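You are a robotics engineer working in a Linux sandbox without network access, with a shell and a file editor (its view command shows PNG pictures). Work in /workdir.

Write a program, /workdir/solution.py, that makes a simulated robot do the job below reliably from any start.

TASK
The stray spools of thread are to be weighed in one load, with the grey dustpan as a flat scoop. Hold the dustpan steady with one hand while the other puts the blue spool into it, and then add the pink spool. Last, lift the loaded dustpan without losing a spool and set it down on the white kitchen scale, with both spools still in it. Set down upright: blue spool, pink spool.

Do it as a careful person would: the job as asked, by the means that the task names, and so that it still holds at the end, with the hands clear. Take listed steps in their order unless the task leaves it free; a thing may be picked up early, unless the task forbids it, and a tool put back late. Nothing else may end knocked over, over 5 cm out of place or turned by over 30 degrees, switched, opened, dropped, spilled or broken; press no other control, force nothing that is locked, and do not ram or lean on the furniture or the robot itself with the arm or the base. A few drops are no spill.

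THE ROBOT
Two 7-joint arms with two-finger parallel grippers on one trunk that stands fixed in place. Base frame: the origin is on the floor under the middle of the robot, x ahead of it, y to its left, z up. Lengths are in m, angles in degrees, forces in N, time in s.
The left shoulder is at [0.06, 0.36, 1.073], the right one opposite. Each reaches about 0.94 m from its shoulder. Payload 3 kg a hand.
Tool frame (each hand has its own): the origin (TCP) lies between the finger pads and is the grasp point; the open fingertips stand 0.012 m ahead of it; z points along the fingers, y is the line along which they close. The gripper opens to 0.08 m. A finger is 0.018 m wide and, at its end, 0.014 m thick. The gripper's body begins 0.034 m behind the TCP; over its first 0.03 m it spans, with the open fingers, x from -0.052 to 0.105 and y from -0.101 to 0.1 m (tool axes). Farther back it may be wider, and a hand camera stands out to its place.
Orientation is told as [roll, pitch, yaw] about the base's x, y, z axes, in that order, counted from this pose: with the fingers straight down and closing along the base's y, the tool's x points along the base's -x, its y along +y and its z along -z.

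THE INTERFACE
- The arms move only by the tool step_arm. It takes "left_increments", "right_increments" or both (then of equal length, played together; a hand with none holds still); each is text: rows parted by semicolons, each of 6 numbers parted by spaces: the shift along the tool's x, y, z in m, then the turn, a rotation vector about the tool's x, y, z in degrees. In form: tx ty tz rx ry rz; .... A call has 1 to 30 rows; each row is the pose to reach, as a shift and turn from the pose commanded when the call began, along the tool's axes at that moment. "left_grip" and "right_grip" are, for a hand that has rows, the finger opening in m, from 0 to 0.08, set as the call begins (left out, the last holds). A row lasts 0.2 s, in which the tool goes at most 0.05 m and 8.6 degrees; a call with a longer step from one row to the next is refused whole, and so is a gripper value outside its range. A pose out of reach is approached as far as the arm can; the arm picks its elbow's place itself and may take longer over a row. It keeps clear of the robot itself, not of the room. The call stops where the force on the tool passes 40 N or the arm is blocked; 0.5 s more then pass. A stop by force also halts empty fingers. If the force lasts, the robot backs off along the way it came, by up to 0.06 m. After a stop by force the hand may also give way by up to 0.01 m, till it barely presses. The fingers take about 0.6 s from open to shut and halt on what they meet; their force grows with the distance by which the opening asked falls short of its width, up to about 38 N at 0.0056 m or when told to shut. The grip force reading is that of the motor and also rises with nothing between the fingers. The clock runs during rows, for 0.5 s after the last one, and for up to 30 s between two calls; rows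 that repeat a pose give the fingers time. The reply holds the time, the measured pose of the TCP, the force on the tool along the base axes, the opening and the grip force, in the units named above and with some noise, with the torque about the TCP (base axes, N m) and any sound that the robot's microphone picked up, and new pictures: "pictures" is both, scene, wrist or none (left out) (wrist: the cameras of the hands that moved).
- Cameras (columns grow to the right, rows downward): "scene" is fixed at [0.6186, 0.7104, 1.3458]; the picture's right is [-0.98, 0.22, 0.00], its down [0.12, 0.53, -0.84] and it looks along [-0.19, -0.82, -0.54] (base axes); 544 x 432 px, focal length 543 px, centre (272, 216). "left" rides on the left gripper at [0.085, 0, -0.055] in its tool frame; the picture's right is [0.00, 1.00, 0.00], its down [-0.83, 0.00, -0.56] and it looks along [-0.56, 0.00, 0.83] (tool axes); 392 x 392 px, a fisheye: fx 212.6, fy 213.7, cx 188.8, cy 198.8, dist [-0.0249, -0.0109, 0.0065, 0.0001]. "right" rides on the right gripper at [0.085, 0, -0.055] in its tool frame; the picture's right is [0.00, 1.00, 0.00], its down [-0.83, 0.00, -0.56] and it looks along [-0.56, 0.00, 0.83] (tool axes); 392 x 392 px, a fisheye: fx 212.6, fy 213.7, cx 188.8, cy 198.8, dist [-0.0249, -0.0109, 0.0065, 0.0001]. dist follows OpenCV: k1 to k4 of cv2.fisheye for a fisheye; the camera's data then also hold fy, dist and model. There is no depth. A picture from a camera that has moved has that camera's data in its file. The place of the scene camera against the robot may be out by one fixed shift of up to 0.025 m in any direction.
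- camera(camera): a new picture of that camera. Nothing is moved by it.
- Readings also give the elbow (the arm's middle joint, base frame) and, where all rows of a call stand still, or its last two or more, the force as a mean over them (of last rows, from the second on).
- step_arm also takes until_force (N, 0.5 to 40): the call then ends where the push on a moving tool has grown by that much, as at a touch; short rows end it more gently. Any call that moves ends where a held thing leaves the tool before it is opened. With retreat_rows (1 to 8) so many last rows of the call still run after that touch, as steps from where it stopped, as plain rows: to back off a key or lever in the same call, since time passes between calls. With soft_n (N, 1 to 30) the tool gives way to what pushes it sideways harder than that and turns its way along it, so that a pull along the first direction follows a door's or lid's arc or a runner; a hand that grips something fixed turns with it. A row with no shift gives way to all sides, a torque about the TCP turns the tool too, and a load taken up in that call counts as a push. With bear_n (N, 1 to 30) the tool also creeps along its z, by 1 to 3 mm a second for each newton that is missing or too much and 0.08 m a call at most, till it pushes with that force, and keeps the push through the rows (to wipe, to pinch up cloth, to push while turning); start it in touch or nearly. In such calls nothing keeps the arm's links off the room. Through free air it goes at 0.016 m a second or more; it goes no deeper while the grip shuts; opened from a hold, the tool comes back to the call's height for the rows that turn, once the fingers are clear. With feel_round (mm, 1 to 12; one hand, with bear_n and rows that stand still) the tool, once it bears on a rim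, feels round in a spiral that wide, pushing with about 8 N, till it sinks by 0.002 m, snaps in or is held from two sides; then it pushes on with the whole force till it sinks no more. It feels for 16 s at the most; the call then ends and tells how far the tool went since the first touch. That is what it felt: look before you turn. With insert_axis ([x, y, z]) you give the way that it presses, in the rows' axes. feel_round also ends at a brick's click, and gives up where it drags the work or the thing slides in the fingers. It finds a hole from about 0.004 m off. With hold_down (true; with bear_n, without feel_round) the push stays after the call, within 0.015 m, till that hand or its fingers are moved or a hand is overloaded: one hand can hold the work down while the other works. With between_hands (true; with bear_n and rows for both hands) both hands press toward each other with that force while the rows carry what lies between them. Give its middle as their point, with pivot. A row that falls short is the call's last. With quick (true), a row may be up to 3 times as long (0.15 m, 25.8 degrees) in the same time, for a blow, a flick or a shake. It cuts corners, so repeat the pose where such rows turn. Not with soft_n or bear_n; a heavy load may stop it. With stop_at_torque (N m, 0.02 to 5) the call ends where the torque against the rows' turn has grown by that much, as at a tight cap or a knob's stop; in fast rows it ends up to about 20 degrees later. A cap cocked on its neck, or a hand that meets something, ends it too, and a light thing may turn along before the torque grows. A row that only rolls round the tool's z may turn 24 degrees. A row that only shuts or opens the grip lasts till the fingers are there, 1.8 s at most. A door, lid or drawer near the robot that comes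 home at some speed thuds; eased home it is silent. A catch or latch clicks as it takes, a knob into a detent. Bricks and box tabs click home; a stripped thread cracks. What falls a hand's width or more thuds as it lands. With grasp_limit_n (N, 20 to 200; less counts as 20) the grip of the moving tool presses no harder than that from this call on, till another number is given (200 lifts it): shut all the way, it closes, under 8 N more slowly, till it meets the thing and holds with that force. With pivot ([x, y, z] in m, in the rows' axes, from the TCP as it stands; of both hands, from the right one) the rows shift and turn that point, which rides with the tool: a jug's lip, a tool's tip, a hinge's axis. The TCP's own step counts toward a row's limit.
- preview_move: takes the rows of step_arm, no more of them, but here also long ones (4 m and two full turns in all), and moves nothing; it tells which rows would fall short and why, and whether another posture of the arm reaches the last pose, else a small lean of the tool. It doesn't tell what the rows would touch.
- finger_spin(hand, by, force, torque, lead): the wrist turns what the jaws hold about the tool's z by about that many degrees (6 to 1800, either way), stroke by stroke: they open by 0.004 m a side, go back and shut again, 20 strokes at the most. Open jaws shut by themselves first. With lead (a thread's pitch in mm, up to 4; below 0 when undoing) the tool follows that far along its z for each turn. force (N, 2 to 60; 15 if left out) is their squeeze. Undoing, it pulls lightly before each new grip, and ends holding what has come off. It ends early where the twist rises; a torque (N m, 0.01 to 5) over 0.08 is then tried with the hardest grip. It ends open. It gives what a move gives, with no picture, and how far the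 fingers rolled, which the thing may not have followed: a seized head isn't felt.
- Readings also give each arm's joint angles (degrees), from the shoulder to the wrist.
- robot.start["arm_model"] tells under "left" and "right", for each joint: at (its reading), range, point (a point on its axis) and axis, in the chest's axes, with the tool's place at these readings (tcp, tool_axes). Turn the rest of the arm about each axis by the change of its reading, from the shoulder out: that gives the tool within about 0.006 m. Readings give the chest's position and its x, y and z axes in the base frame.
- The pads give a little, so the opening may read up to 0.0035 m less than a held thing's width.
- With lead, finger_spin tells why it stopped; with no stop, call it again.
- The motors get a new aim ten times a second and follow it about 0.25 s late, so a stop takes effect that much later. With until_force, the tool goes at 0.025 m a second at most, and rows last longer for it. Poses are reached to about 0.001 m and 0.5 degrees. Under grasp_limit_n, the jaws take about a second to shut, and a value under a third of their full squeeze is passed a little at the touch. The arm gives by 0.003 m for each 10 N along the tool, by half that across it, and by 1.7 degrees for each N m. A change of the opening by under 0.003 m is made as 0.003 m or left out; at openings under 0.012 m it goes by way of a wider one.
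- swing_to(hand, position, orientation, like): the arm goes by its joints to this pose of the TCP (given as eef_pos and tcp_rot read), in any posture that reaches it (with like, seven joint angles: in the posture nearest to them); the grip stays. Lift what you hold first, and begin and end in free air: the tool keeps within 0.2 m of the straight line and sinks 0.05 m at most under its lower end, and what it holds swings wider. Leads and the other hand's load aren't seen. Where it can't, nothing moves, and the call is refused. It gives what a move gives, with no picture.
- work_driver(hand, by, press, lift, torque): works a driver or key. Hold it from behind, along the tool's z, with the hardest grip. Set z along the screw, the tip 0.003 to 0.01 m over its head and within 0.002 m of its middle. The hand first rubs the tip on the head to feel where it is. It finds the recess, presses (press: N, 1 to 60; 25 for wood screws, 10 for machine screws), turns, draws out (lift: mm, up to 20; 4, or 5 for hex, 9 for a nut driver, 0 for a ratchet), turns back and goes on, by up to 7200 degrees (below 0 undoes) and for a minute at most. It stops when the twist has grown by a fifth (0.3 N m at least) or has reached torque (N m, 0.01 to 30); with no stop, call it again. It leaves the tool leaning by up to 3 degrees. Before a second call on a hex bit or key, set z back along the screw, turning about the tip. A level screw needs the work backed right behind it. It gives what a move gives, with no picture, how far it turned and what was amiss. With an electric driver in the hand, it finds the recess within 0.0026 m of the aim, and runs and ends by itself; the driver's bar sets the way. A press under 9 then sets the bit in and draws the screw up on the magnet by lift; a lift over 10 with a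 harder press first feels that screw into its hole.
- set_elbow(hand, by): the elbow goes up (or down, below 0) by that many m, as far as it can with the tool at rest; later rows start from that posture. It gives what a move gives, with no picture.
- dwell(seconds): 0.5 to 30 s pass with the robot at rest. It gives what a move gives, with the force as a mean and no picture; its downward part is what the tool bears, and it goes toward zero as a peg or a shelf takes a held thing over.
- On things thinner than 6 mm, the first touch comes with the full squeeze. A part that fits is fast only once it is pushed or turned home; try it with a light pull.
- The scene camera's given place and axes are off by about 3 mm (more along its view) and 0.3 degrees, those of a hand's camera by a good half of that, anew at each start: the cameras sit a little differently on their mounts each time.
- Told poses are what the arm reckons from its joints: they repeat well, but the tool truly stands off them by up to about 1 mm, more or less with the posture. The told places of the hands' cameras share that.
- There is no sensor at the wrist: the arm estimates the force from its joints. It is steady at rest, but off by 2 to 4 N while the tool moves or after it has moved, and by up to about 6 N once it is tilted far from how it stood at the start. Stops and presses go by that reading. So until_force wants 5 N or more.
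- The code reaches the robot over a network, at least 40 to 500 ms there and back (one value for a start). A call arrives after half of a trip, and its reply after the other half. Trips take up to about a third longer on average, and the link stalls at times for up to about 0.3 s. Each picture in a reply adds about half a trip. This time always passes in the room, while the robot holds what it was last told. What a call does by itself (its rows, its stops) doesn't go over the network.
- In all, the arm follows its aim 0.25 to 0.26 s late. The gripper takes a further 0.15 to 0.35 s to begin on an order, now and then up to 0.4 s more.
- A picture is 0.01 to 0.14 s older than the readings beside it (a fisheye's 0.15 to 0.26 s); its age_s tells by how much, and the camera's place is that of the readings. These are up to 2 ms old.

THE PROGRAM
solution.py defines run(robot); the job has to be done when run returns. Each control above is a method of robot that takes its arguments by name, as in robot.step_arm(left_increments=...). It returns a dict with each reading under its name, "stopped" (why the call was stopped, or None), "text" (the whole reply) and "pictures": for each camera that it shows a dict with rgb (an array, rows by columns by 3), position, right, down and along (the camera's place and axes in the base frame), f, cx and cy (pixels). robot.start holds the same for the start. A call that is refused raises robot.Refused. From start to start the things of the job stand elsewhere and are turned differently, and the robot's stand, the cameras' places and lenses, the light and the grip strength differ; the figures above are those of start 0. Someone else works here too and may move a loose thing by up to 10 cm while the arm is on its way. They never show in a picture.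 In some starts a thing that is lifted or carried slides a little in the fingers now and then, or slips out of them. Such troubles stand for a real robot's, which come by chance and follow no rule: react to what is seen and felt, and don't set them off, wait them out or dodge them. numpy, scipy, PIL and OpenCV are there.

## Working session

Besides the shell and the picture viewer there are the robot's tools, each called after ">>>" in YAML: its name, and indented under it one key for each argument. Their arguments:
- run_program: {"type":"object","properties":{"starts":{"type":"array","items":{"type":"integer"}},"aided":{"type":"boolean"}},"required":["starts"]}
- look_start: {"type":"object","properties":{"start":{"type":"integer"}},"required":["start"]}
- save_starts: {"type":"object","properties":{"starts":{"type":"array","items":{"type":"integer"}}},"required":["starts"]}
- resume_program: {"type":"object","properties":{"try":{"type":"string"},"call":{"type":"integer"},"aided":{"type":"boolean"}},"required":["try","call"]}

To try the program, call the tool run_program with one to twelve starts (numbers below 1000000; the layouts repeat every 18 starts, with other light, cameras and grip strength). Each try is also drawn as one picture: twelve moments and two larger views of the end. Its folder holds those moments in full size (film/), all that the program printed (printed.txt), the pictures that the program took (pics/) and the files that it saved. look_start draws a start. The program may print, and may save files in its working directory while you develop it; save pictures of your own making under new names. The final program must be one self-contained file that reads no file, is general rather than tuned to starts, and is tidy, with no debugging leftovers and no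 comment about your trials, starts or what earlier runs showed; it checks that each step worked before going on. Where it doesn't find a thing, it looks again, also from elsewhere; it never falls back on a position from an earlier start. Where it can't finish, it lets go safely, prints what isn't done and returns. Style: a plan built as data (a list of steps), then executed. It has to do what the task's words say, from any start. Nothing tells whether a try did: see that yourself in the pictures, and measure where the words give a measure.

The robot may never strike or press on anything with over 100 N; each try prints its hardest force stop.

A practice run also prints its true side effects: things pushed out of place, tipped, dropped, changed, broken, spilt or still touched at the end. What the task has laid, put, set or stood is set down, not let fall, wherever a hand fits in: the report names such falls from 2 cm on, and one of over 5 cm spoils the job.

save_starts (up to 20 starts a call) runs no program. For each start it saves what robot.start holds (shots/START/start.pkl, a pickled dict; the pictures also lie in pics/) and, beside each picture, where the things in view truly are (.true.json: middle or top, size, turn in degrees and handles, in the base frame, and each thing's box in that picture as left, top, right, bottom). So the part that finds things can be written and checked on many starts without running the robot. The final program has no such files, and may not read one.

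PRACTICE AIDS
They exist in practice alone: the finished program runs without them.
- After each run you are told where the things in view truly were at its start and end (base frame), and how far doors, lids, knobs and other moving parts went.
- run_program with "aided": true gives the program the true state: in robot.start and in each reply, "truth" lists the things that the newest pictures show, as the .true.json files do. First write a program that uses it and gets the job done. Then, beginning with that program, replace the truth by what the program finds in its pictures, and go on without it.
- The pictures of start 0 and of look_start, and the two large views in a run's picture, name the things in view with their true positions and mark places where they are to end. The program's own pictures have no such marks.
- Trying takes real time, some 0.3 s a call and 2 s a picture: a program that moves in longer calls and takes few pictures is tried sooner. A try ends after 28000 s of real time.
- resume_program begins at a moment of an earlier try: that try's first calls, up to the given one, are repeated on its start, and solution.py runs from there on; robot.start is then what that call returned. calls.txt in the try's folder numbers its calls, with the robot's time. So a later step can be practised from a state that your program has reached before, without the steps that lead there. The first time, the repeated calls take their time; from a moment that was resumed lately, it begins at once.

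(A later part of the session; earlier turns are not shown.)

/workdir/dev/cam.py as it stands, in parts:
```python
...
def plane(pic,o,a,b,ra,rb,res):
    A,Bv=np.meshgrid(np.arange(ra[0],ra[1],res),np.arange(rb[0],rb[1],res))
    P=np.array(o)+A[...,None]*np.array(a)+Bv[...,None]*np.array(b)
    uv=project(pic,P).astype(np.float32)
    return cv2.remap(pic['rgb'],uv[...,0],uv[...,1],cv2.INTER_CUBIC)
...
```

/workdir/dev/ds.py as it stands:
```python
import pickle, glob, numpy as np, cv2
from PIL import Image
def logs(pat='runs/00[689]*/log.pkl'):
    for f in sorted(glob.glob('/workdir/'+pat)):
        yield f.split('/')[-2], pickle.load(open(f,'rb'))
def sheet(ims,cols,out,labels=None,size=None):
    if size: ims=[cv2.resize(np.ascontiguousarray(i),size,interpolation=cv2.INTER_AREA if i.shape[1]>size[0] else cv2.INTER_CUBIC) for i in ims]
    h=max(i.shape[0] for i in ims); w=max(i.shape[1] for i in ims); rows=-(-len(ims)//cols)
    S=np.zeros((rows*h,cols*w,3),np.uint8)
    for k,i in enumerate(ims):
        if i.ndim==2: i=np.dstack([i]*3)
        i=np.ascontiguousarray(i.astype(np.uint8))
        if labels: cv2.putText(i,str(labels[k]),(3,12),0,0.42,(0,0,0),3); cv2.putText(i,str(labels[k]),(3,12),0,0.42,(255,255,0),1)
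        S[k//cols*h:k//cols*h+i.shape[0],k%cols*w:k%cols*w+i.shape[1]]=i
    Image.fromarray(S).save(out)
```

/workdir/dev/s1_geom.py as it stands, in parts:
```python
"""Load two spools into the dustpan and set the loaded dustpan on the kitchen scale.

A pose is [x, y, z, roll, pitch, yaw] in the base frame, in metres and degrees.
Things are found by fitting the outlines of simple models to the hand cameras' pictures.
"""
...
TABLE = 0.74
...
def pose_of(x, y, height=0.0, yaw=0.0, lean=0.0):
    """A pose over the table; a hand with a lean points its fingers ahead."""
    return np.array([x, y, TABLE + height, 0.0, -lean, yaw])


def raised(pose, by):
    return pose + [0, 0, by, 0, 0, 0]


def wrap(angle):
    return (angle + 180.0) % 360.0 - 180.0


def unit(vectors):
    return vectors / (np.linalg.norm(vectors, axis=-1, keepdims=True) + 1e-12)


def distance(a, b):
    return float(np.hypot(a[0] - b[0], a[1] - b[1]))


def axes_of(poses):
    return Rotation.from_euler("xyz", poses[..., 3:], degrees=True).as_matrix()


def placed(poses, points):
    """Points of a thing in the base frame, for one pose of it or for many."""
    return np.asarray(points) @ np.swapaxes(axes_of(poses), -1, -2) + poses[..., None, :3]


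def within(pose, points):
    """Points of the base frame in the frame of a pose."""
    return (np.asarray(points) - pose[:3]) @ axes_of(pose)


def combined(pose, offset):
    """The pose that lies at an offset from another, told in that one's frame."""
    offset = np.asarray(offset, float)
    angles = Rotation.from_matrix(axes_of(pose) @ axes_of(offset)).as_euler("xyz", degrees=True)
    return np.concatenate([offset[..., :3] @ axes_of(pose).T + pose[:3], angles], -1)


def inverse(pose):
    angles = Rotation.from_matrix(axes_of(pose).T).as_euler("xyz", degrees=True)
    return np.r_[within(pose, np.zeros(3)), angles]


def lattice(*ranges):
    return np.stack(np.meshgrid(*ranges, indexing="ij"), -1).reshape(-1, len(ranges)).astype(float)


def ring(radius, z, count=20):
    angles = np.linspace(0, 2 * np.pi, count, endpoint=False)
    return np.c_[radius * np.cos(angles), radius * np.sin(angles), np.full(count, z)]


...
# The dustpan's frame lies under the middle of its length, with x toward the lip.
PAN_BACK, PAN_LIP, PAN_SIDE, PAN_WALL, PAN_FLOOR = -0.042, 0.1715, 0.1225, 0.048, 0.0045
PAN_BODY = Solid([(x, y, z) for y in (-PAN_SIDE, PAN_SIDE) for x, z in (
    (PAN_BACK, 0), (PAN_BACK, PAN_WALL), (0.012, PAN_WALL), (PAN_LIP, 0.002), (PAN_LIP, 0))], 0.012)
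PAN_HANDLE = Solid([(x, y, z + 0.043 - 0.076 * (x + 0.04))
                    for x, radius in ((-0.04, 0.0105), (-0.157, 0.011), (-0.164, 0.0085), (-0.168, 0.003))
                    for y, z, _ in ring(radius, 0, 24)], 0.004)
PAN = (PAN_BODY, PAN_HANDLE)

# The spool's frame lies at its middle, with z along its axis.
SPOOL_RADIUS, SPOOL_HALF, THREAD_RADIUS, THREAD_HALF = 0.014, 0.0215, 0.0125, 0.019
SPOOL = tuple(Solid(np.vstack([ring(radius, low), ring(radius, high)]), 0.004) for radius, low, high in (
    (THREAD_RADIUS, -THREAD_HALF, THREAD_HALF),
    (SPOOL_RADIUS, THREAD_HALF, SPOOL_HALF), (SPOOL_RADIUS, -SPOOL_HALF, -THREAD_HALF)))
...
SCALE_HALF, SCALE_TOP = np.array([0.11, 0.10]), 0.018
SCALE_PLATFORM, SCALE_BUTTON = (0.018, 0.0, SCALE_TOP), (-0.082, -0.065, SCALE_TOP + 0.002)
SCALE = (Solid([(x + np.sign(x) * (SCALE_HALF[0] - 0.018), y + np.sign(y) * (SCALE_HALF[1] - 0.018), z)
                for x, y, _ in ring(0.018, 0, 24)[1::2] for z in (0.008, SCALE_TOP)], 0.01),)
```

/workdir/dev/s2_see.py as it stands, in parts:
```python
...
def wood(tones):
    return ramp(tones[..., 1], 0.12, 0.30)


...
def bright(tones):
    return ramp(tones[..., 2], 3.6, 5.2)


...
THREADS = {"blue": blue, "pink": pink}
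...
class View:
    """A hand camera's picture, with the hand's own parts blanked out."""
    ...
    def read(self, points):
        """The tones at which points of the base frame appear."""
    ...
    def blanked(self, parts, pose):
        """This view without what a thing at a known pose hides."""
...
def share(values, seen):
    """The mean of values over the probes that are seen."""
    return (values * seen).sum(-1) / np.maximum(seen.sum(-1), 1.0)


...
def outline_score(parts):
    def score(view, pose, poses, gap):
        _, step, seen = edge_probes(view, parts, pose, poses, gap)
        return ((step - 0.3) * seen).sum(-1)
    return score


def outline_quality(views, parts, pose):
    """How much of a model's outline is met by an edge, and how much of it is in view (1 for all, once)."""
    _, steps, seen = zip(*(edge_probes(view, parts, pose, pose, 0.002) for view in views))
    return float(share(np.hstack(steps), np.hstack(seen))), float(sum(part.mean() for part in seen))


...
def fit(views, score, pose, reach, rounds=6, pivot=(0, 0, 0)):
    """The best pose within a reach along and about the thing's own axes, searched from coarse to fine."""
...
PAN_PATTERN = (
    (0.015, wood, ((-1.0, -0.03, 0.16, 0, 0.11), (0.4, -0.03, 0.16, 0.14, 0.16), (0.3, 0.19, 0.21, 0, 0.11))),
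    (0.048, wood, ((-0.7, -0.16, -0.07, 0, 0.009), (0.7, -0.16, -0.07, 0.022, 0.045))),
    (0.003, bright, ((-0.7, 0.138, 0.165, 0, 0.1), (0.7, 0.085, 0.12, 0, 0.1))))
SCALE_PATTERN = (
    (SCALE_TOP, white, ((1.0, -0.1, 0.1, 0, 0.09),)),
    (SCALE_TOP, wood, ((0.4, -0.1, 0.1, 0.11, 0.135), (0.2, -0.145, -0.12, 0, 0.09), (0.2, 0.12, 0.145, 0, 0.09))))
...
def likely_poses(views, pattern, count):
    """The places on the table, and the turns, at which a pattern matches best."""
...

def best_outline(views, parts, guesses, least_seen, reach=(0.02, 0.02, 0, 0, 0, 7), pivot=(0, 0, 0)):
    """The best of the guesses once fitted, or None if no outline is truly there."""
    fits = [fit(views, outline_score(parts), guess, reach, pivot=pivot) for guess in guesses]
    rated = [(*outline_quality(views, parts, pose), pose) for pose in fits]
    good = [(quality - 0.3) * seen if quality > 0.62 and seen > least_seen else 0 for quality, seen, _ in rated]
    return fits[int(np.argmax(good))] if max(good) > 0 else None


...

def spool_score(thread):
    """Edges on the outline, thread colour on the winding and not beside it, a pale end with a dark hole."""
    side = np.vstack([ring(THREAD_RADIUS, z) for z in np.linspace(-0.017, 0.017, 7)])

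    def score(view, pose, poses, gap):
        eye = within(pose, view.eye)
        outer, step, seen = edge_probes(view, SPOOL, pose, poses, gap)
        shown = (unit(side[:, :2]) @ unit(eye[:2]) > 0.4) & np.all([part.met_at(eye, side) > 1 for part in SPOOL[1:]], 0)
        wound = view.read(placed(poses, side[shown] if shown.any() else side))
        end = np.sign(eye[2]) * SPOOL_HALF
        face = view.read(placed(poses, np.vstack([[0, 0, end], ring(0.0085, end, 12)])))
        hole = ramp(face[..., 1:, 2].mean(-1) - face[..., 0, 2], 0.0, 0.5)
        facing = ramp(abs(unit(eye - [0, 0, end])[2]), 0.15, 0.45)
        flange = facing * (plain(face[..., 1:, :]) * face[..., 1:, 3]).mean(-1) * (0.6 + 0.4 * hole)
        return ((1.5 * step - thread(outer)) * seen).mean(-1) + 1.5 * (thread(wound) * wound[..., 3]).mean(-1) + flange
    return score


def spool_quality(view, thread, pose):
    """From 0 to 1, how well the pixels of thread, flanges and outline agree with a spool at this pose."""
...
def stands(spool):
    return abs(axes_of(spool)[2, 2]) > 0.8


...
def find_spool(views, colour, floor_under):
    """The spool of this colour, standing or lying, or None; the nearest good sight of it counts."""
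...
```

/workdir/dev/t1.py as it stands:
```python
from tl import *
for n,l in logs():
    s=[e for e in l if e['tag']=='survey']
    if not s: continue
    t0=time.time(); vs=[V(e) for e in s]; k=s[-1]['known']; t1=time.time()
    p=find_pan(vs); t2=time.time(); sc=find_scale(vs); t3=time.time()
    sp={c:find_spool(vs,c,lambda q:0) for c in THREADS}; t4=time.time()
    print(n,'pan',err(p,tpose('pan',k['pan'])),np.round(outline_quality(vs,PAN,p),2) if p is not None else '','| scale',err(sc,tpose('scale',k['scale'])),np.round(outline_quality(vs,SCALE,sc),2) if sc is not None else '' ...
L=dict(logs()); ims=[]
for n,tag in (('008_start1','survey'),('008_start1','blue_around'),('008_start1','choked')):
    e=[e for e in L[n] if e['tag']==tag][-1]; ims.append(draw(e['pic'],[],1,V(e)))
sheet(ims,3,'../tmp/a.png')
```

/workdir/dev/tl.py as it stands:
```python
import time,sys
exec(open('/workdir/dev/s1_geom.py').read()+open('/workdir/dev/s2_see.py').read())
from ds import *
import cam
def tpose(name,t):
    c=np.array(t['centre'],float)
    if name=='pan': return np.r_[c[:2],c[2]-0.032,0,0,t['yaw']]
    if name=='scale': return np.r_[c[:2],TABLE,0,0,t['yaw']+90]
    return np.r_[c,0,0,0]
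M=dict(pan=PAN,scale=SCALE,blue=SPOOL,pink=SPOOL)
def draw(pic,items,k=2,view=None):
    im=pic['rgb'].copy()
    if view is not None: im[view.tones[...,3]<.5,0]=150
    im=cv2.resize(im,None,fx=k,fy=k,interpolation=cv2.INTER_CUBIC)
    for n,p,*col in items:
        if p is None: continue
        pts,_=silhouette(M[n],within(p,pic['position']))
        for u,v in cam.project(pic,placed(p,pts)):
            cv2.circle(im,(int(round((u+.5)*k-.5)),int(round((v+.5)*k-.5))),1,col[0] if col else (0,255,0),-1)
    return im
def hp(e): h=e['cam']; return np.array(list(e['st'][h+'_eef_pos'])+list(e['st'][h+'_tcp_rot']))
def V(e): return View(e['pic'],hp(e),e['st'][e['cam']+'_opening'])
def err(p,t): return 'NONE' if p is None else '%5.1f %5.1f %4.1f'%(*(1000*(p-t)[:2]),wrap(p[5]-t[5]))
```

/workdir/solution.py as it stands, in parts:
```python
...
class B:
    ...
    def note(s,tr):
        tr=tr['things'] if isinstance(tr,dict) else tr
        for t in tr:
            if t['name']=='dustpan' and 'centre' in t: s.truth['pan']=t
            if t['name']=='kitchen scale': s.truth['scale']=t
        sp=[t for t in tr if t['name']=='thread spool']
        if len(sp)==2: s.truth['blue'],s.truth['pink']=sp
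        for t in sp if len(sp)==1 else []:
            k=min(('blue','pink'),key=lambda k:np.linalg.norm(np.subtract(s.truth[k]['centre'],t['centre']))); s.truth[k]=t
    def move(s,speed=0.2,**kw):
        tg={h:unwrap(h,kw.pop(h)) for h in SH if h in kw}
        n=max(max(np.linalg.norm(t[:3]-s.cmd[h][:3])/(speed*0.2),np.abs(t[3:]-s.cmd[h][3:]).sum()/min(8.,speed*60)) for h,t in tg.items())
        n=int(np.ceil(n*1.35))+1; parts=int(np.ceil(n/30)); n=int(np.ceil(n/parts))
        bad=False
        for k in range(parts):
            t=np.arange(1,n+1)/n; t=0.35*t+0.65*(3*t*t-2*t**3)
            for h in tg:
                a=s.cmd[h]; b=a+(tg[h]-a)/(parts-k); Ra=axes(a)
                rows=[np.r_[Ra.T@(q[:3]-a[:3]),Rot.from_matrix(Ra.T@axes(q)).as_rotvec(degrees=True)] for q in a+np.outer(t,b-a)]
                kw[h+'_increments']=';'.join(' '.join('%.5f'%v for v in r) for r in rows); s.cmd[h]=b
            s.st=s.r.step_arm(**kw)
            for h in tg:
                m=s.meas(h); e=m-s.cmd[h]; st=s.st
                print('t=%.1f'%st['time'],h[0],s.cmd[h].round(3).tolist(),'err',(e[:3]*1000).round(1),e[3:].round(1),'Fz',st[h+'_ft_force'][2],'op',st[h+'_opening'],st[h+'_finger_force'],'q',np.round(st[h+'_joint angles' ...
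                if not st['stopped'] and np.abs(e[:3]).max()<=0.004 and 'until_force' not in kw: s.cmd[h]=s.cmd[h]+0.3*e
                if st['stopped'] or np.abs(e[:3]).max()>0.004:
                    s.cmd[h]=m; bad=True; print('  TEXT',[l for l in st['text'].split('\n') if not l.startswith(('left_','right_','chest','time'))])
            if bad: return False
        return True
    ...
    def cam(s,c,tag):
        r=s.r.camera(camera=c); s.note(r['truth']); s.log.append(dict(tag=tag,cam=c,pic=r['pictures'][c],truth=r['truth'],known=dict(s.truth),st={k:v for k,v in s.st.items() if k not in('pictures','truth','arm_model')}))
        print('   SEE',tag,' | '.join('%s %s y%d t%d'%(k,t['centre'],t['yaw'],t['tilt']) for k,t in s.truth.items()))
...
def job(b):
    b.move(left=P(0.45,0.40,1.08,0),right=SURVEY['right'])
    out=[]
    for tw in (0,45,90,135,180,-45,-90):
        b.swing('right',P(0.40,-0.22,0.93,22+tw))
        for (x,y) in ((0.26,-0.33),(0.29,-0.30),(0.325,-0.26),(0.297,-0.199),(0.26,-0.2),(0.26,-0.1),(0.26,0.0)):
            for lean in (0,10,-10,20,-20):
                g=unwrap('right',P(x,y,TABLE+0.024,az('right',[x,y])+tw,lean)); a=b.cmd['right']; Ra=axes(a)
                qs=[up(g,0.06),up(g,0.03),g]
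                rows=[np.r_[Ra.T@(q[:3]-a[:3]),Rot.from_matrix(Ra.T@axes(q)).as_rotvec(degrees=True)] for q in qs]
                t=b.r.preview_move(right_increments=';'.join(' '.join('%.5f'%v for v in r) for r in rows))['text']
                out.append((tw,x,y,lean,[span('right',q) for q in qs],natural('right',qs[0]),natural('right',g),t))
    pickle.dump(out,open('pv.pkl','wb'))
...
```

```bash
cd /workdir/dev; python - <<'E'
s=open('s1_geom.py').read()
s=s.replace("-0.042, 0.1715, 0.1225, 0.048, 0.0045","-0.0425, 0.1695, 0.1215, 0.048, 0.0045")
s=s.replace("(0.012, PAN_WALL)","(0.01, PAN_WALL)")
s=s.replace("z + 0.043 - 0.076 * (x + 0.04)","z + 0.044 - 0.083 * (x + 0.04)")
s=s.replace("((-0.04, 0.0105), (-0.157, 0.011), (-0.164, 0.0085), (-0.168, 0.003))","((-0.04, 0.0108), (-0.157, 0.0104), (-0.164, 0.008), (-0.168, 0.003))")
s=s.replace('''PAN = (PAN_BODY, PAN_HANDLE)
''','''PAN = (PAN_BODY, PAN_HANDLE)
PAN_CORNERS = lattice([PAN_BACK, PAN_LIP], [-PAN_SIDE, PAN_SIDE], [0])
PAN_BALANCE = (0.025, 0.0, 0.0)
''')
s+='''

def outside_pan(local):
    """How far points, told in the dustpan's frame, lie outside its footprint (below 0: inside)."""
    x, y = local[..., 0], local[..., 1]
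    return np.maximum(np.maximum(PAN_BACK - x, x - PAN_LIP), np.abs(y) - PAN_SIDE)


def over_scale(scale, points):
    return np.all(np.abs(within(scale, points)[..., :2]) < SCALE_HALF, axis=-1)


def resting(pan, scale):
    """The pose in which the dustpan lies at this place: on the table, on the scale, or aslant on both."""
    level = pose_of(pan[0], pan[1], 0.0, pan[5])
    if scale is None:
        return level
    sole = lattice(np.linspace(PAN_BACK, PAN_LIP, 22), np.linspace(-PAN_SIDE, PAN_SIDE, 25), [0])
    ground = SCALE_TOP * over_scale(scale, placed(level, sole))
    height, ahead, aside = linprog([1, *PAN_BALANCE[:2]], A_ub=-np.c_[np.ones(len(sole)), sole[:, :2]],
                                   b_ub=-ground, bounds=(None, None)).x
    return level + [0, 0, height, np.degrees(aside), -np.degrees(ahead), 0]
'''
s=s.replace('''def within(pose, points):
    """Points of the base frame in the frame of a pose."""
    return (np.asarray(points) - pose[:3]) @ axes_of(pose)''','''def within(poses, points):
    """Points of the base frame in the frame of a pose, or of each of many."""
    return (np.asarray(points) - (poses[:3] if poses.ndim == 1 else poses[:, None, :3])) @ axes_of(poses)''')
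s=s.replace('''    offset = np.asarray(offset, float)
    angles = Rotation.from_matrix(axes_of(pose) @ axes_of(offset)).as_euler("xyz", degrees=True)
    return np.concatenate([offset[..., :3] @ axes_of(pose).T + pose[:3], angles], -1)''','''    offset = np.asarray(offset, float)
    angles = Rotation.from_matrix(axes_of(pose) @ axes_of(offset)).as_euler("xyz", degrees=True)
    return np.concatenate([(axes_of(pose) @ offset[..., :3, None])[..., 0] + pose[..., :3], angles], -1)''')
open('s1_geom.py','w').write(s)

s=open('s2_see.py').read()
a=s.index('def best_outline'); b=s.index('def spool_score')
s=s[:a]+'''def best_outline(views, parts, guesses, least_seen):
    """The best of the guesses once fitted, or None if no outline is truly there."""
    fits = [fit(views, outline_score(parts), guess, (0.02, 0.02, 0, 0, 0, 7)) for guess in guesses]
    rated = [outline_quality(views, parts, pose) for pose in fits]
    worth = [(quality - 0.3) * seen if quality > 0.6 and seen > least_seen else 0 for quality, seen in rated]
    return fits[int(np.argmax(worth))] if max(worth) > 0 else None


def find_pan(views, scale, last=None):
    """The dustpan, or None; it is sought all over the table and where it was seen last."""
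    guesses = likely_poses(views, PAN_PATTERN, 3) + ([] if last is None else [last])
    pose = best_outline(views, PAN, [resting(guess, scale) for guess in guesses], 0.55)
    return None if pose is None else best_outline(views, PAN, [resting(pose, scale)], 0.55)


def find_scale(views, last=None):
    """The scale, or None, turned so that its dark button is where the model has it."""
    if last is not None:
        pose = best_outline(views, SCALE, [last], 0.2)
        if pose is not None:
            return pose
    pose = best_outline(views, SCALE, likely_poses(views, SCALE_PATTERN, 4), 0.6)
    if pose is None:
        return None

    def button_light(turned):
        tones = np.vstack([view.read(placed(turned, ring(0.006, 0, 8) + SCALE_BUTTON)) for view in views])
        return 1 - share(1 - bright(tones), tones[:, 3])

    return min((pose + [0, 0, 0, 0, 0, turn] for turn in (0, 180)), key=button_light)


'''+s[b:]
open('s2_see.py','w').write(s)
E
cat > s3_arms.py <<'E'


# ---------------------------------------------------------------- the arms

class Trouble(Exception):
    """Something didn't go as planned; the hands let go and the plan is taken up anew."""


SHOULDERS = {"left": np.array([0.06, 0.36, 1.073]), "right": np.array([0.06, -0.36, 1.073])}
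TWIST_MIDDLE = {"left": -45.0, "right": 45.0}
TOOL_AXES = np.diag([-1.0, 1.0, -1.0])
UPPER_ARM, FOREARM, HAND_LENGTH, WRIST_OFFSET = 0.3266, 0.3928, 0.207, 0.088
TRAVEL_HEIGHT, TOUCH_FORCE = 0.16, 8


def wrist(hand, poses):
    """From the shoulder to the wrist, with the elbow straight above them."""
    up = axes_of(poses)[..., 2]
    point = poses[..., :3] + HAND_LENGTH * up - SHOULDERS[hand]
    return point - WRIST_OFFSET * unit(point - up * (point * up).sum(-1, keepdims=True))


def twist(hand, poses):
    """How far the last joint is from the middle of its range."""
    away = poses[..., :2] - SHOULDERS[hand][:2]
    return wrap(poses[..., 5] - np.degrees(np.arctan2(away[..., 1], away[..., 0])) - TWIST_MIDDLE[hand])


def unwound(hand, pose):
    """The same pose, with its yaw counted so that a straight blend keeps within the last joint's range."""
    away = pose[:2] - SHOULDERS[hand][:2]
    return np.r_[pose[:5], np.degrees(np.arctan2(away[1], away[0])) + TWIST_MIDDLE[hand] + twist(hand, pose)]


def strain(hand, poses):
    """Zero for a pose that is easy on the arm, else about how far it is from one."""
    reach = wrist(hand, poses)
    return (np.maximum(0, 0.22 - np.linalg.norm(reach[..., :2], axis=-1))
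            + np.maximum(0, np.linalg.norm(reach, axis=-1) - 0.705)
            + np.maximum(0, np.abs(twist(hand, poses)) - 156) * 0.005)


def eased(hand, pose):
    """The nearest place to look from at which the arm is neither folded up nor stretched out."""
    reach = wrist(hand, pose)[:2]
    length = np.linalg.norm(reach)
    return pose + np.r_[unit(reach) * (np.clip(length, 0.235, 0.65) - length), 0, 0, 0, 0]


def posture(hand, pose):
    """Joint angles for a pose, with the elbow up and the arm in one upright plane."""
    reach = wrist(hand, pose)
    length, side = np.linalg.norm(reach), 1 if hand == "left" else -1
    heading = np.degrees(np.arctan2(reach[1], reach[0]))

    def corner(a, b, across):
        return np.degrees(np.arccos(np.clip((a * a + b * b - across * across) / (2 * a * b), -1, 1)))

    shoulder = np.degrees(np.arccos(reach[2] / length)) - corner(length, UPPER_ARM, FOREARM) - 14.63
    elbow = 206.76 - corner(UPPER_ARM, FOREARM, length)
    outward = np.degrees(np.arcsin(-axes_of(pose)[:2, 2] @ unit(reach[:2])))
    last = side * (unwound(hand, pose)[5] - heading)
    return [float(angle) for angle in (-side * heading, shoulder, 0, elbow, 0, 180 - outward - shoulder - elbow, last)]


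def rows_text(start, poses):
    """Poses as rows of shift and turn along the tool's axes at the start."""
    axes = axes_of(start) @ TOOL_AXES
    turns = Rotation.from_matrix(axes.T @ axes_of(poses) @ TOOL_AXES).as_rotvec(degrees=True)
    rows = np.c_[(poses[:, :3] - start[:3]) @ axes, turns]
    return ";".join(" ".join(f"{value:.5f}" for value in row) for row in rows)


class Arms:
    """The robot's controls, in terms of poses."""

    def __init__(self, robot):
        self.robot = robot
        self.readings = robot.start

    def pose(self, hand):
        return unwound(hand, np.r_[self.readings[hand + "_eef_pos"], self.readings[hand + "_tcp_rot"]])

    def opening(self, hand):
        return self.readings[hand + "_opening"]

    def is_at(self, hand, pose, above=0.0):
        """Whether the hand is at a pose, or no more than so far above it."""
        off = self.pose(hand) - unwound(hand, pose)
        return np.hypot(*off[:2]) < 0.005 and -0.005 < off[2] < 0.005 + above and np.abs(off[3:]).max() < 3

    def move(self, hand, target, speed=0.15, **options):
        """Go straight toward a pose, starting and ending gently; tells whether the hand got there."""
        target = unwound(hand, target)
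        way = target - self.pose(hand)
        count = 1.35 * max(np.linalg.norm(way[:3]) / (0.2 * speed), np.abs(way[3:]).sum() / min(7.5, 70 * speed)) + 1
        calls = int(np.ceil(count / 28))
        share_of_way = np.linspace(0, 1, int(np.ceil(count / calls)) + 1)[1:]
        share_of_way = np.r_[0.35 * share_of_way + 0.65 * share_of_way ** 2 * (3 - 2 * share_of_way), 1.0]
        for calls_left in range(calls, 0, -1):
            start = self.pose(hand)
            poses = start + np.outer(share_of_way, (target - start) / calls_left)
            self.readings = self.robot.step_arm(**{hand + "_increments": rows_text(start, poses)}, **options)
            if self.readings["stopped"] or not self.is_at(hand, poses[-1]):
                return False
        return True

    def reach(self, hand, target, speed=0.15):
        if not self.move(hand, target, speed):
            raise Trouble(f"the {hand} hand didn't get to its place ({self.readings['stopped'] or 'out of reach'})")

    def feel(self, hand, target, above=0.0):
        """Creep to a pose and stop at a touch; tells whether the hand got there, or so far above it."""
        self.move(hand, target, 0.035, until_force=TOUCH_FORCE)
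        return self.is_at(hand, target, above)

    def rise(self, hand):
        pose = self.pose(hand)
        if pose[2] < TABLE + TRAVEL_HEIGHT - 0.01:
            self.move(hand, raised(pose, TABLE + TRAVEL_HEIGHT - pose[2]), 0.1)

    def travel(self, hand, target):
        """Go up and over to a pose high above the table, arriving in the arm's easiest posture."""
        self.rise(hand)
        try:
            self.readings = self.robot.swing_to(hand=hand, position=target[:3].tolist(),
                                                orientation=wrap(target[3:]).tolist(), like=posture(hand, target))
        except self.robot.Refused:
            self.move(hand, target)

    def grip(self, hand, width):
        self.readings = self.robot.step_arm(**{hand + "_increments": "0 0 0 0 0 0", hand + "_grip": width})

    def wait(self, seconds):
        self.readings = self.robot.dwell(seconds=seconds)

    def look(self, hand):
        return View(self.robot.camera(camera=hand)["pictures"][hand], self.pose(hand), self.opening(hand))
E
cat > s4_job.py <<'E'


# ---------------------------------------------------------------- grips and room for them

HOLDER, LOADER = "left", "right"
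PAN_OPENING, SPOOL_OPENING = 0.05, 0.056
# The steadying grip is far back on the handle, which leaves room for the other hand. The lifting
# grip is deep and has the fingers against the back wall, which keeps the dustpan from drooping.
STEADY_GRIP = np.array([-0.14, 0, 0.05, 0, 0, 0])
LIFT_GRIP = np.array([-0.0545, 0, 0.033, 0, -3, 0])
HANDLE_ROOT = (-0.052, 0.0, 0.045)
SPOOL_GRIP_HEIGHT = 0.024
SPOTS = ((0.065, 0.045), (0.065, -0.045), (0.065, 0.07), (0.065, -0.07), (0.065, 0.0))
PAN_CLEARANCE, CARRY_STRIDE = 0.024, 0.035

# The hand as boxes (x from, x to, half width, lowest z) that go on upward: fingers, links, body, camera.
HAND_BOXES = ((-0.011, 0.011, SPOOL_OPENING / 2 + 0.016, -0.012), (-0.014, 0.014, SPOOL_OPENING / 2 + 0.04, 0.008),
              (-0.05, 0.052, 0.1, 0.034), (-0.105, -0.05, 0.04, 0.036))
HELD_SPOOL_BOX = (-0.016, 0.016, 0.016, -SPOOL_GRIP_HEIGHT - 0.006)

LOOKOUTS = (("left", pose_of(0.42, 0.25, 0.34)), ("right", pose_of(0.42, -0.18, 0.34)),
            ("right", pose_of(0.40, -0.36, 0.26, 55)), ("left", pose_of(0.42, 0.30, 0.26, -75)),
            ("right", pose_of(0.58, -0.22, 0.30)), ("left", pose_of(0.58, 0.15, 0.30, -20)),
            ("right", pose_of(0.45, -0.12, 0.24, 180)))
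PARKED = {"left": pose_of(0.42, 0.45, 0.30), "right": pose_of(0.40, -0.40, 0.28, 35)}


def clearance(poses, points, boxes=HAND_BOXES):
    """For each pose of a hand, the least distance from it to the points."""
    x, y, z = np.moveaxis(within(poses, points), -1, 0)
    gaps = [np.linalg.norm(np.maximum(0, [np.maximum(x_from - x, x - x_to), np.abs(y) - half, low - z]), axis=0)
            for x_from, x_to, half, low in boxes]
    return np.min(gaps, axis=(0, -1))


def lack(values, wanted):
    return np.maximum(0, wanted - values)


def steady_pose(pan):
    """The holding hand on the handle, leaning away from the other hand as far as is easy on its arm."""
    poses = [combined(pan, STEADY_GRIP - [0, 0, 0, 0, lean, 0]) for lean in (15, 8, 0)]
    return min(poses, key=lambda pose: strain(HOLDER, pose))


def lift_pose(pan, back=0.0):
    return combined(pan, LIFT_GRIP - [back, 0, 0, 0, 0, 0])


def awkwardness(pan):
    """Zero if one hand can hold the dustpan where it lies while the other comes in over its lip."""
    loading = combined(pan, [SPOTS[0][0], 0, 0.03, 0, 0, 180])
    return (strain(HOLDER, steady_pose(pan)) + strain(HOLDER, lift_pose(pan)) + strain(LOADER, loading)
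            + max(0.0, abs(wrap(pan[5] + 90)) - 45) * 0.005)


def blend(hand, start, end, count):
    """Poses of the dustpan on its way, turning in the direction that the holding hand can follow."""
    turn = unwound(hand, lift_pose(end))[5] - unwound(hand, lift_pose(start))[5]
    return np.linspace(start, np.r_[end[:5], start[5] + turn], count)


# ---------------------------------------------------------------- the job

class Job:
    """What is known of the things, and the acts that the plan is made of."""

    def __init__(self, robot):
        self.arms = Arms(robot)
        self.pan = self.scale = None
        self.spools = dict.fromkeys(THREADS)
        self.overview = []
        self.held = dict.fromkeys(SHOULDERS)
        self.set_down = set()
        self.pan_in_hand = None

    # What holds, as last seen

    def in_pan(self, colour):
        spool = self.spools[colour]
        if colour not in self.set_down or spool is None or not stands(spool):
            return False
        local = within(self.pan, spool[:3])
        return outside_pan(local) < -0.01 and local[0] < 0.125

    def loaded(self):
        return all(self.in_pan(colour) for colour in THREADS)

    def ready_to_load(self):
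        return self.loaded() or awkwardness(self.pan) < 0.045

    def steadied(self):
        return self.loaded() or self.holds(HOLDER)

    def on_scale(self):
        off = within(self.scale, placed(self.pan, PAN_BALANCE)[0]) - SCALE_PLATFORM
        button = within(self.pan, placed(self.scale, SCALE_BUTTON)[0])
        return "dustpan" in self.set_down and np.all(np.abs(off[:2]) < (0.05, 0.065)) and outside_pan(button) > 0.01

    def holds(self, hand):
        return self.held[hand] is not None and 0.01 < self.arms.opening(hand) < 0.035

    # Looking

    def floor_under(self, point):
        if self.pan is not None and outside_pan(within(self.pan, point)) < 0:
            return placed(self.pan, [*within(self.pan, point)[:2], PAN_FLOOR])[0, 2] - TABLE
        return SCALE_TOP if self.scale is not None and over_scale(self.scale, point) else 0.0

    def see_pan(self, views):
        pose = find_pan(views, self.scale, self.pan)
        if pose is not None:
            self.pan = pose
        return pose

    def see_scale(self, views):
        pose = find_scale([view if self.pan is None else view.blanked(PAN, self.pan) for view in views], self.scale)
        if pose is not None:
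            self.scale = pose
        return pose

    def see_spool(self, views, colour):
        pose = find_spool(views, colour, self.floor_under)
        if pose is not None:
            self.spools[colour] = pose
        return pose

    def survey(self):
        """Look over the table, from more places while anything is missing."""
        self.overview = []
        for hand, lookout in LOOKOUTS:
            self.arms.travel(hand, lookout)
            self.overview.append(self.arms.look(hand))
            if len(self.overview) < 2:
                continue
            found = {"dustpan": self.see_pan(self.overview)}
            self.see_scale(self.overview)
            found["scale"] = self.scale
            found.update({colour + " spool": self.see_spool(self.overview, colour) for colour in THREADS})
            missing = [name for name, pose in found.items() if pose is None]
            if not missing:
                return
        raise Trouble("not found: " + ", ".join(missing))

    def look_into_pan(self):
        """The loading hand looks at the dustpan and what it holds from over the lip."""
        lookout = eased(LOADER, combined(resting(self.pan, None), [0.135, 0, 0.18, 0, 0, 180]))
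        self.arms.travel(LOADER, lookout)
        views = [self.arms.look(LOADER)]
        if self.see_pan(views) is None:
            raise Trouble("the dustpan isn't where it was held")
        return views

    def approach(self, hand, poses_for, see):
        """Bring the hand close over a thing until two looks in a row show it at rest under the hand."""
        for _ in range(4):
            self.arms.travel(hand, eased(hand, poses_for()[0]))
            before = see([self.arms.look(hand)])
            if before is None:
                break
            self.arms.reach(hand, poses_for()[1])
            first = see([self.arms.look(hand)])
            if first is not None and distance(before, first) < 0.01:
                self.arms.wait(0.5)
                second = see([self.arms.look(hand)])
                if second is not None and distance(first, second) < 0.004:
                    return
        raise Trouble(f"the {hand} hand lost sight of what it was going for")

    # Gripping and letting go

    def close_on(self, hand, name):
        self.held[hand] = name
        self.set_down.discard(name)
        self.arms.grip(hand, 0.0)
        self.check_hold(hand)

    def check_hold(self, hand):
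        if not self.holds(hand):
            raise Trouble(f"the {hand} hand doesn't hold the {self.held[hand]} thing")

    def release(self, hand, opening):
        self.arms.grip(hand, opening)
        self.held[hand] = None

    def let_go(self):
        """Set down whatever is held, open the hands and take them up."""
        for hand in (LOADER, HOLDER):
            pose = self.arms.pose(hand)
            if self.holds(hand):
                if self.held[hand] == "dustpan":
                    self.arms.feel(hand, raised(pose, -0.06 if self.pan_in_hand is not None else 0))
                else:
                    self.arms.feel(hand, raised(pose, TABLE + 0.013 - pose[2]))
                self.release(hand, PAN_OPENING)
            self.arms.rise(hand)
            self.release(hand, SPOOL_OPENING)
        self.pan_in_hand = None

    # The dustpan

    def straddle_handle(self, hand, grip_pose):
        """Bring the open fingers down on both sides of the handle."""
        def poses_for():
            return combined(resting(self.pan, None), [-0.05, 0, 0.23, 0, 0, 0]), raised(grip_pose(self.pan), 0.07)

        self.arms.grip(hand, PAN_OPENING)
        self.approach(hand, poses_for, self.see_pan)
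        if not self.arms.feel(hand, grip_pose(self.pan)):
            raise Trouble(f"the {hand} hand met something on its way down to the handle")

    def hold_pan(self):
        self.straddle_handle(HOLDER, steady_pose)
        self.close_on(HOLDER, "dustpan")
        self.look_into_pan()

    def grip_to_lift(self, hand):
        """With the fingers about the handle: slide them up to the back wall, shut them and note how the dustpan sits."""
        self.release(hand, PAN_OPENING)
        self.pan_in_hand = None
        if not (self.arms.feel(hand, lift_pose(self.pan, 0.013)) and self.arms.feel(hand, lift_pose(self.pan, -0.004))):
            raise Trouble(f"the {hand} hand met something along the handle")
        self.close_on(hand, "dustpan")
        hand_pose, views = self.arms.pose(hand), [self.arms.look(hand)]
        self.pan = combined(hand_pose, inverse(LIFT_GRIP))
        seen = fit(views, outline_score(PAN), self.pan, (0.006, 0.006, 0.005, 3, 3, 3), 8, HANDLE_ROOT)
        if outline_quality(views, PAN, seen)[0] < 0.6:
            raise Trouble("the dustpan doesn't sit in the hand as it should")
        self.pan_in_hand = combined(inverse(hand_pose), seen)

    def sag(self, hand):
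        """How far the dustpan's lowest corner has sunk in the hand since it was gripped."""
        gripped, views = combined(self.arms.pose(hand), self.pan_in_hand), [self.arms.look(hand)]
        seen = fit(views, outline_score(PAN), combined(gripped, [0, 0, -0.008, 0, 2, 0]),
                   (0.003, 0.002, 0.016, 3, 6, 1), 9, HANDLE_ROOT)
        if outline_quality(views, PAN, seen)[0] < 0.5:
            return np.inf
        return (placed(gripped, PAN_CORNERS) - placed(seen, PAN_CORNERS))[:, 2].max()

    def fly_pan(self, hand, goal):
        """Lift the dustpan and carry it over the goal in short strides; stops and tells so where it slides."""
        height = goal[2] - TABLE + PAN_CLEARANCE
        start, end = (pose_of(pose[0], pose[1], height, pose[5]) for pose in (self.pan, goal))
        way = placed(blend(hand, start, end, 20), PAN_CORNERS)
        strides = int(np.ceil(np.linalg.norm(np.diff(way, axis=0), axis=-1).max(1).sum() / CARRY_STRIDE))
        for stride, pose in enumerate(blend(hand, start, end, strides + 1)):
            arrived = self.arms.move(hand, lift_pose(pose), 0.06 if stride else 0.03)
            self.pan = combined(self.arms.pose(hand), inverse(LIFT_GRIP))
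            self.check_hold(hand)
            if not arrived or self.sag(hand) > 0.014:
                return False
        return True

    def move_pan(self, hand, goal_for):
        """Carry the dustpan to a goal; if it slides in the fingers, set it down there and grip it anew."""
        if not self.holds(hand):
            self.straddle_handle(hand, lambda pan: lift_pose(pan, 0.013))
        for _ in range(6):
            self.grip_to_lift(hand)
            arrived = self.fly_pan(hand, goal_for())
            self.pan = resting(self.pan, self.scale)
            landed = self.arms.feel(hand, lift_pose(self.pan), above=0.03)
            if not landed:
                raise Trouble("the dustpan came down on something")
            if arrived:
                self.release(hand, PAN_OPENING)
                self.pan_in_hand = None
                self.arms.move(hand, combined(self.arms.pose(hand), [-0.013, 0, 0.001, 0, 0, 0]), 0.04)
                self.arms.travel(hand, PARKED[hand])
                return
            print("The dustpan slid in the fingers; gripping it anew.")
        raise Trouble("the dustpan keeps sliding")

    def turn_goal(self, hand):
        """The nearest place with room for the dustpan at which it can be loaded."""
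        spools = np.array([spool[:3] for spool in self.spools.values()])
        edges = placed(self.scale, SCALE[0].points)

        def cost(goal):
            way = blend(hand, self.pan, goal, 9)
            return (distance(goal, self.pan) + 5 * awkwardness(goal) + 10 * strain(hand, lift_pose(goal))
                    + 10 * lack(outside_pan(within(way, spools)).min(), 0.035)
                    + 3 * lack(outside_pan(within(goal, spools)).min(), 0.07)
                    + 10 * lack(outside_pan(within(goal, edges)).min(), 0.02))

        return min((pose_of(self.pan[0] + dx, self.pan[1] + dy, 0.0, yaw) for dx, dy, yaw in
                    lattice(np.arange(0, 0.11, 0.025), np.arange(-0.1, 0.11, 0.04), np.arange(-90, -45, 8))), key=cost)

    def turn_pan(self):
        hand = min(SHOULDERS, key=lambda hand: strain(hand, lift_pose(self.pan)))
        for other in SHOULDERS:
            if other != hand:
                self.arms.travel(other, PARKED[other])
        self.move_pan(hand, lambda: self.turn_goal(hand))
        self.survey()

    def scale_goal(self):
        """The dustpan well on the platform, off the button, with little overhang and within the arm's reach."""
        dx, dy, yaw = lattice(np.arange(-0.04, 0.041, 0.005), np.arange(-0.05, 0.051, 0.005), np.arange(-180, 180, 5)).T
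        middles = np.c_[placed(self.scale, SCALE_PLATFORM) + np.c_[dx, dy, 0 * dx], 0 * dx, 0 * dx, yaw]
        goals = combined(middles, np.r_[np.negative(PAN_BALANCE), 0, 0, 0])
        button = outside_pan(within(goals, placed(self.scale, SCALE_BUTTON)))[:, 0]
        overhang = (np.abs(within(self.scale, placed(goals, PAN_CORNERS))[..., :2]) - SCALE_HALF).max((1, 2))
        cost = (np.hypot(dx, dy) + 0.0001 * np.abs(wrap(yaw - self.pan[5])) + 5 * lack(button, 0.024)
                + 2 * lack(0.095, overhang) + 10 * strain(HOLDER, lift_pose(goals)))
        return goals[cost.argmin()]

    def look_at_scale(self):
        middle = placed(self.scale, SCALE_PLATFORM)[0]
        self.arms.travel(LOADER, eased(LOADER, pose_of(middle[0] - 0.09, middle[1], 0.26)))
        return [self.arms.look(LOADER)]

    def weigh(self):
        if self.see_scale(self.look_at_scale()) is None and outside_pan(within(self.pan, self.scale[:3])) > 0.1:
            self.scale = None
            raise Trouble("the scale isn't where it was")
        self.arms.travel(LOADER, PARKED[LOADER])
        self.move_pan(HOLDER, self.scale_goal)
        self.set_down.add("dustpan")
        views = self.look_at_scale()
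        if self.see_pan(views) is None or any(self.see_spool(views, colour) is None for colour in THREADS):
            raise Trouble("the dustpan or a spool isn't seen on the scale")
        self.see_scale(views)

    # The spools

    def obstacles(self, colour):
        """Points on everything known that the hand must not touch while it handles this spool."""
        things = [(PAN, self.pan), (SCALE, self.scale)] + [(SPOOL, pose) for other, pose in self.spools.items() if other != colour]
        return np.vstack([placed(pose, part.points[::1 if part is PAN_BODY else 4]) for parts, pose in things for part in parts])

    def off_table(self, poses):
        """For each pose, the share of the hand's rim that isn't over bare table and so may meet furniture."""
        rim = placed(poses, [(-0.125, -0.04, 0), (-0.125, 0.04, 0), (0, -0.12, 0), (0, 0.12, 0)])
        rim[..., 2] = TABLE
        tones = np.array([view.read(rim) for view in self.overview])
        return 1 - (wood(tones) * tones[..., 3]).max(0).mean(-1)

    def spool_grips(self, colour):
        """The easiest pair of poses, of one lean, in which to take the spool up and to stand it in the dustpan."""
        spool, points, holder = self.spools[colour], self.obstacles(colour), self.arms.pose(HOLDER)
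        best = None
        for lean in (0, 10, 20):
            takes = np.array([np.r_[spool[:2], spool[2] - SPOOL_HALF + SPOOL_GRIP_HEIGHT, 0, -lean, yaw] for yaw in range(0, 360, 10)])
            puts = np.array([combined(self.pan, [x, y, PAN_FLOOR + SPOOL_GRIP_HEIGHT, 0, -lean, 180]) for x, y in SPOTS])
            apart = np.linalg.norm(placed(puts, [0, 0, 0.12])[:, 0] - placed(holder, [0, 0, 0.12]), axis=1)
            put_cost = (10 * strain(LOADER, puts) + 10 * lack(clearance(puts, points), 0.01) + 2 * lack(apart, 0.215)
                        + 0.001 * np.arange(len(puts)))
            put = puts[put_cost.argmin()]
            take_cost = (10 * strain(LOADER, takes) + 10 * lack(clearance(takes, points), 0.012) + 0.03 * self.off_table(takes)
                         + 0.0001 * np.abs(twist(LOADER, takes) - twist(LOADER, put)))
            cost = put_cost.min() + take_cost.min() + 0.002 * lean
            if best is None or cost < best[0]:
                best = cost, takes[take_cost.argmin()], put
        return best[1:]

    def load(self, colour):
        grips = []

        def poses_for():
            grips[:] = self.spool_grips(colour)
            take = grips[0]
            lookout = combined(pose_of(take[0], take[1], TRAVEL_HEIGHT, take[5]), [-0.06, 0, 0, 0, take[4] / 2, 0])
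            return lookout, raised(take, 0.052)

        self.arms.grip(LOADER, SPOOL_OPENING)
        self.approach(LOADER, poses_for, lambda views: self.see_spool(views, colour))
        if not stands(self.spools[colour]):
            raise Trouble(f"the {colour} spool lies on its side")
        take, put = np.r_[self.spools[colour][:2], grips[0][2:]], grips[1]
        if not self.arms.feel(LOADER, take):
            raise Trouble(f"the {LOADER} hand met something on its way down to the {colour} spool")
        self.close_on(LOADER, colour)

        way, points = np.linspace(unwound(LOADER, take), unwound(LOADER, put), 40), self.obstacles(colour)
        lift = next((lift for lift in (0.03, 0.045) if clearance(raised(way, lift), points, HAND_BOXES + (HELD_SPOOL_BOX,)).min() > 0.008), 0.065)
        self.arms.reach(LOADER, raised(take, lift), 0.06)
        self.check_hold(LOADER)
        self.arms.reach(LOADER, raised(put, lift), 0.1)
        self.check_hold(LOADER)
        self.check_hold(HOLDER)
        if not self.arms.feel(LOADER, raised(put, -0.001), above=0.008):
            raise Trouble(f"the {colour} spool came down on something")
        self.check_hold(LOADER)
        self.release(LOADER, SPOOL_OPENING)
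        self.set_down.add(colour)
        self.arms.rise(LOADER)
        views = self.look_into_pan()
        if any(self.see_spool(views, placed_one) is None for placed_one in THREADS if placed_one in self.set_down):
            raise Trouble("a spool isn't seen in the dustpan")


# ---------------------------------------------------------------- the plan

Step = namedtuple("Step", "name act is_done args", defaults=[()])

PLAN = (
    Step("turn the dustpan's mouth toward the loading hand", Job.turn_pan, Job.ready_to_load),
    Step("hold the dustpan steady", Job.hold_pan, Job.steadied),
    Step("stand the blue spool in the dustpan", Job.load, Job.in_pan, ("blue",)),
    Step("stand the pink spool in the dustpan", Job.load, Job.in_pan, ("pink",)),
    Step("set the loaded dustpan on the scale", Job.weigh, lambda job: job.on_scale() and job.loaded()),
)
ATTEMPTS = 8


def run(robot):
    job = Job(robot)
    to_do = list(PLAN)
    for _ in range(ATTEMPTS):
        try:
            job.survey()
            to_do = list(PLAN)
            while to_do:
                step = to_do[0]
                if not step.is_done(job, *step.args):
                    step.act(job, *step.args)
                    if not step.is_done(job, *step.args):
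                        raise Trouble("this didn't work: " + step.name)
                to_do.pop(0)
            print("Done: the dustpan is on the scale with both spools upright in it.")
            return
        except (Trouble, robot.Refused) as trouble:
            print(f"Trouble: {trouble}.")
            job.let_go()
    print("Not done: " + "; ".join(step.name for step in to_do) + ".")
E
cat > wrap.py <<'E'


# ---- dev only
import pickle, sys, traceback
_LOG=[]; _TR={}; _OUT=[]; _ST={}
def _note(tr):
    if not tr: return
    tr=tr['things'] if isinstance(tr,dict) else tr
    for t in tr:
        if t['name']=='dustpan' and 'centre' in t: _TR['pan']=t
        if t['name']=='kitchen scale': _TR['scale']=t
    sp=[t for t in tr if t['name']=='thread spool']
    if len(sp)==2: _TR['blue'],_TR['pink']=sp
    for t in sp if len(sp)==1 and 'blue' in _TR else []:
        _TR[min(('blue','pink'),key=lambda k:np.linalg.norm(np.subtract(_TR[k]['centre'],t['centre'])))]=t
def _stack(): return '/'.join(f.name for f in traceback.extract_stack()[:-2] if f.filename.endswith('solution.py') and f.name[0] not in '_<' and f.name not in('run','call','w'))
class _Robot:
    def __init__(s,r): s.r=r; s.start=r.start; s.Refused=r.Refused; _note(r.start.get('truth')); _ST.update(r.start); s.n=0
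    def __getattr__(s,name):
        def call(**kw):
            s.n+=1
            try: r=getattr(s.r,name)(**kw)
            except s.Refused as e: _OUT.append('%d REFUSED %s %s %s'%(s.n,name,_stack(),e)); raise
            if name=='camera':
                _note(r.get('truth')); c=kw['camera']
                _LOG.append(dict(tag=_stack(),n=s.n,cam=c,pic=r['pictures'][c],known=dict(_TR),st={k:v for k,v in _ST.items() if k not in('pictures','truth','arm_model')}))
                _OUT.append('%d LOOK#%d %s %s'%(s.n,len(_LOG)-1,c,_stack()))
            elif name!='preview_move':
                _ST.update(r); h=kw.get('hand') or ('left' if 'left_increments' in kw else 'right')
                ex=[l for l in r['text'].split('\n') if not l.startswith(('left','right','chest','time')) and l.strip()]
                _OUT.append('%d t=%.1f %s %s %s %s op %.4f F %s q %s %s %s'%(s.n,r['time'],_stack(),h[0],r[h+'_eef_pos'],r[h+'_tcp_rot'],r[h+'_opening'],r[h+'_ft_force'],np.round(r[h+'_joint angles']).astype(int).tolist(),'STOP '+r['stopped'] if r['stopped'] else '',ex or ''))
            return r
        return call
def _spy(name,key):
    f=getattr(Job,name)
    def w(self,*a):
        p=f(self,*a); k=key or a[1]; t=_TR.get(k); m=''
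        if p is not None and t is not None:
            m='err %.1f %.1f'%tuple(1e3*(p[:2]-t['centre'][:2]))+(' yaw %.1f'%wrap(p[5]-t['yaw']-(90 if k=='scale' else 0)) if key else '')+' tilt %d'%t['tilt']
        q=''
        if p is not None: q=np.round(outline_quality(a[0],PAN if k=='pan' else SCALE,p),2) if key else '%.2f %s'%(max(spool_quality(v,THREADS[k],p) for v in a[0]),'' if stands(p) else 'LYING')
        _OUT.append('   SEE %s %s q %s %s'%(k,None if p is None else p.round(3).tolist(),q,m)); return p
    setattr(Job,name,w)
_spy('see_pan','pan'); _spy('see_scale','scale'); _spy('see_spool',None)
def _tell(name):
    f=getattr(Job,name)
    def w(self,*a):
        v=f(self,*a); _OUT.append('   %s %s %s'%(name.upper(),np.round(v,4).tolist(),(_TR['pan']['centre'],_TR['pan']['tilt']) if name=='sag' and 'pan' in _TR else '')); return v
    setattr(Job,name,w)
for _n in('sag','scale_goal','turn_goal','spool_grips'): _tell(_n)
_print=print
def print(*a): _OUT.append('PRINT '+' '.join(map(str,a))); _print(*a)
_run=run
def run(robot):
    try: _run(_Robot(robot))
    finally: pickle.dump(_LOG,open('log.pkl','wb')); open('trace.txt','w').write('\n'.join(_OUT)+'\n')
E
cat > build.sh <<'E'
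#!/bin/bash
cd /workdir; cat dev/s1_geom.py dev/s2_see.py dev/s3_arms.py dev/s4_job.py > dev/final.py
if [ "$1" = final ]; then cp dev/final.py solution.py; else cat dev/final.py $2 dev/wrap.py > solution.py; fi
python -c "import ast;ast.parse(open('solution.py').read())"; wc -l solution.py
E
chmod +x build.sh; ./build.sh; python t1.py 2>&1 | tail -3; python - <<'E'
import pickle,numpy as np
for s in range(18):
    d=pickle.load(open('/workdir/shots/%d/start.pkl'%s,'rb')); print(s,np.round(d['left_eef_pos'],2),d['left_tcp_rot'],np.round(d['right_eef_pos'],2),d['right_tcp_rot'],end=' | ' if s%2==0 else '\n')
E
```

```text
1062 solution.py
  File "/workdir/dev/t1.py", line 6, in <module>
    p=find_pan(vs); t2=time.time(); sc=find_scale(vs); t3=time.time()
TypeError: find_pan() missing 1 required positional argument: 'scale'
0 [0.41 0.05 1.07] [0.0, 0.0, 0.0] [ 0.55 -0.41  1.02] [0.0, 0.1, 0.0] | 1 [0.54 0.35 1.01] [0.0, 0.1, -0.2] [ 0.63 -0.25  0.99] [0.0, 0.0, 0.0]
2 [0.48 0.22 1.  ] [0.0, 0.0, 0.0] [ 0.57 -0.22  0.98] [0.0, 0.0, 0.0] | 3 [0.62 0.2  0.98] [0.0, 0.0, 0.0] [ 0.5  -0.27  1.  ] [0.0, 0.0, 0.0]
4 [0.49 0.22 0.99] [0.0, 0.1, 0.0] [ 0.61 -0.19  0.98] [0.0, 0.0, 0.0] | 5 [0.48 0.34 1.02] [0.0, 0.0, -0.1] [ 0.66 -0.16  1.03] [0.0, 0.0, 0.0]
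6 [0.59 0.33 1.01] [0.0, 0.0, 0.0] [ 0.6  -0.13  1.  ] [0.0, -0.1, 0.0] | 7 [0.57 0.21 1.04] [0.0, 0.0, 0.0] [ 0.48 -0.24  1.01] [0.0, 0.0, 0.0]
8 [0.55 0.17 1.05] [0.0, 0.0, 0.0] [ 0.57 -0.27  1.01] [0.0, 0.0, 0.0] | 9 [0.52 0.2  1.01] [0.0, 0.0, -0.1] [ 0.58 -0.2   1.05] [-0.1, 0.1, 0.0]
10 [0.5  0.15 1.04] [0.0, 0.0, 0.0] [ 0.49 -0.26  1.06] [0.0, 0.0, 0.0] | 11 [0.5  0.28 0.98] [0.0, 0.0, 0.0] [ 0.61 -0.27  1.02] [0.0, 0.0, 0.0]
12 [0.51 0.39 1.07] [0.1, 0.1, 0.0] [ 0.51 -0.17  1.08] [0.0, 0.0, -0.1] | 13 [0.48 0.07 0.98] [0.0, 0.0, 0.0] [ 0.43 -0.33  1.08] [0.0, -0.1, -0.1]
14 [0.63 0.24 1.03] [0.0, 0.0, 0.0] [ 0.51 -0.21  0.98] [0.0, 0.0, 0.0] | 15 [0.58 0.37 1.04] [0.0, 0.1, -0.1] [ 0.51 -0.11  1.02] [0.0, 0.0, 0.0]
16 [0.61 0.24 1.  ] [0.0, 0.0, 0.0] [ 0.61 -0.33  1.07] [0.0, 0.0, 0.0] | 17 [0.55 0.27 0.99] [0.0, 0.0, 0.0] [ 0.62 -0.18  0.98] [0.0, 0.0, 0.0]
```

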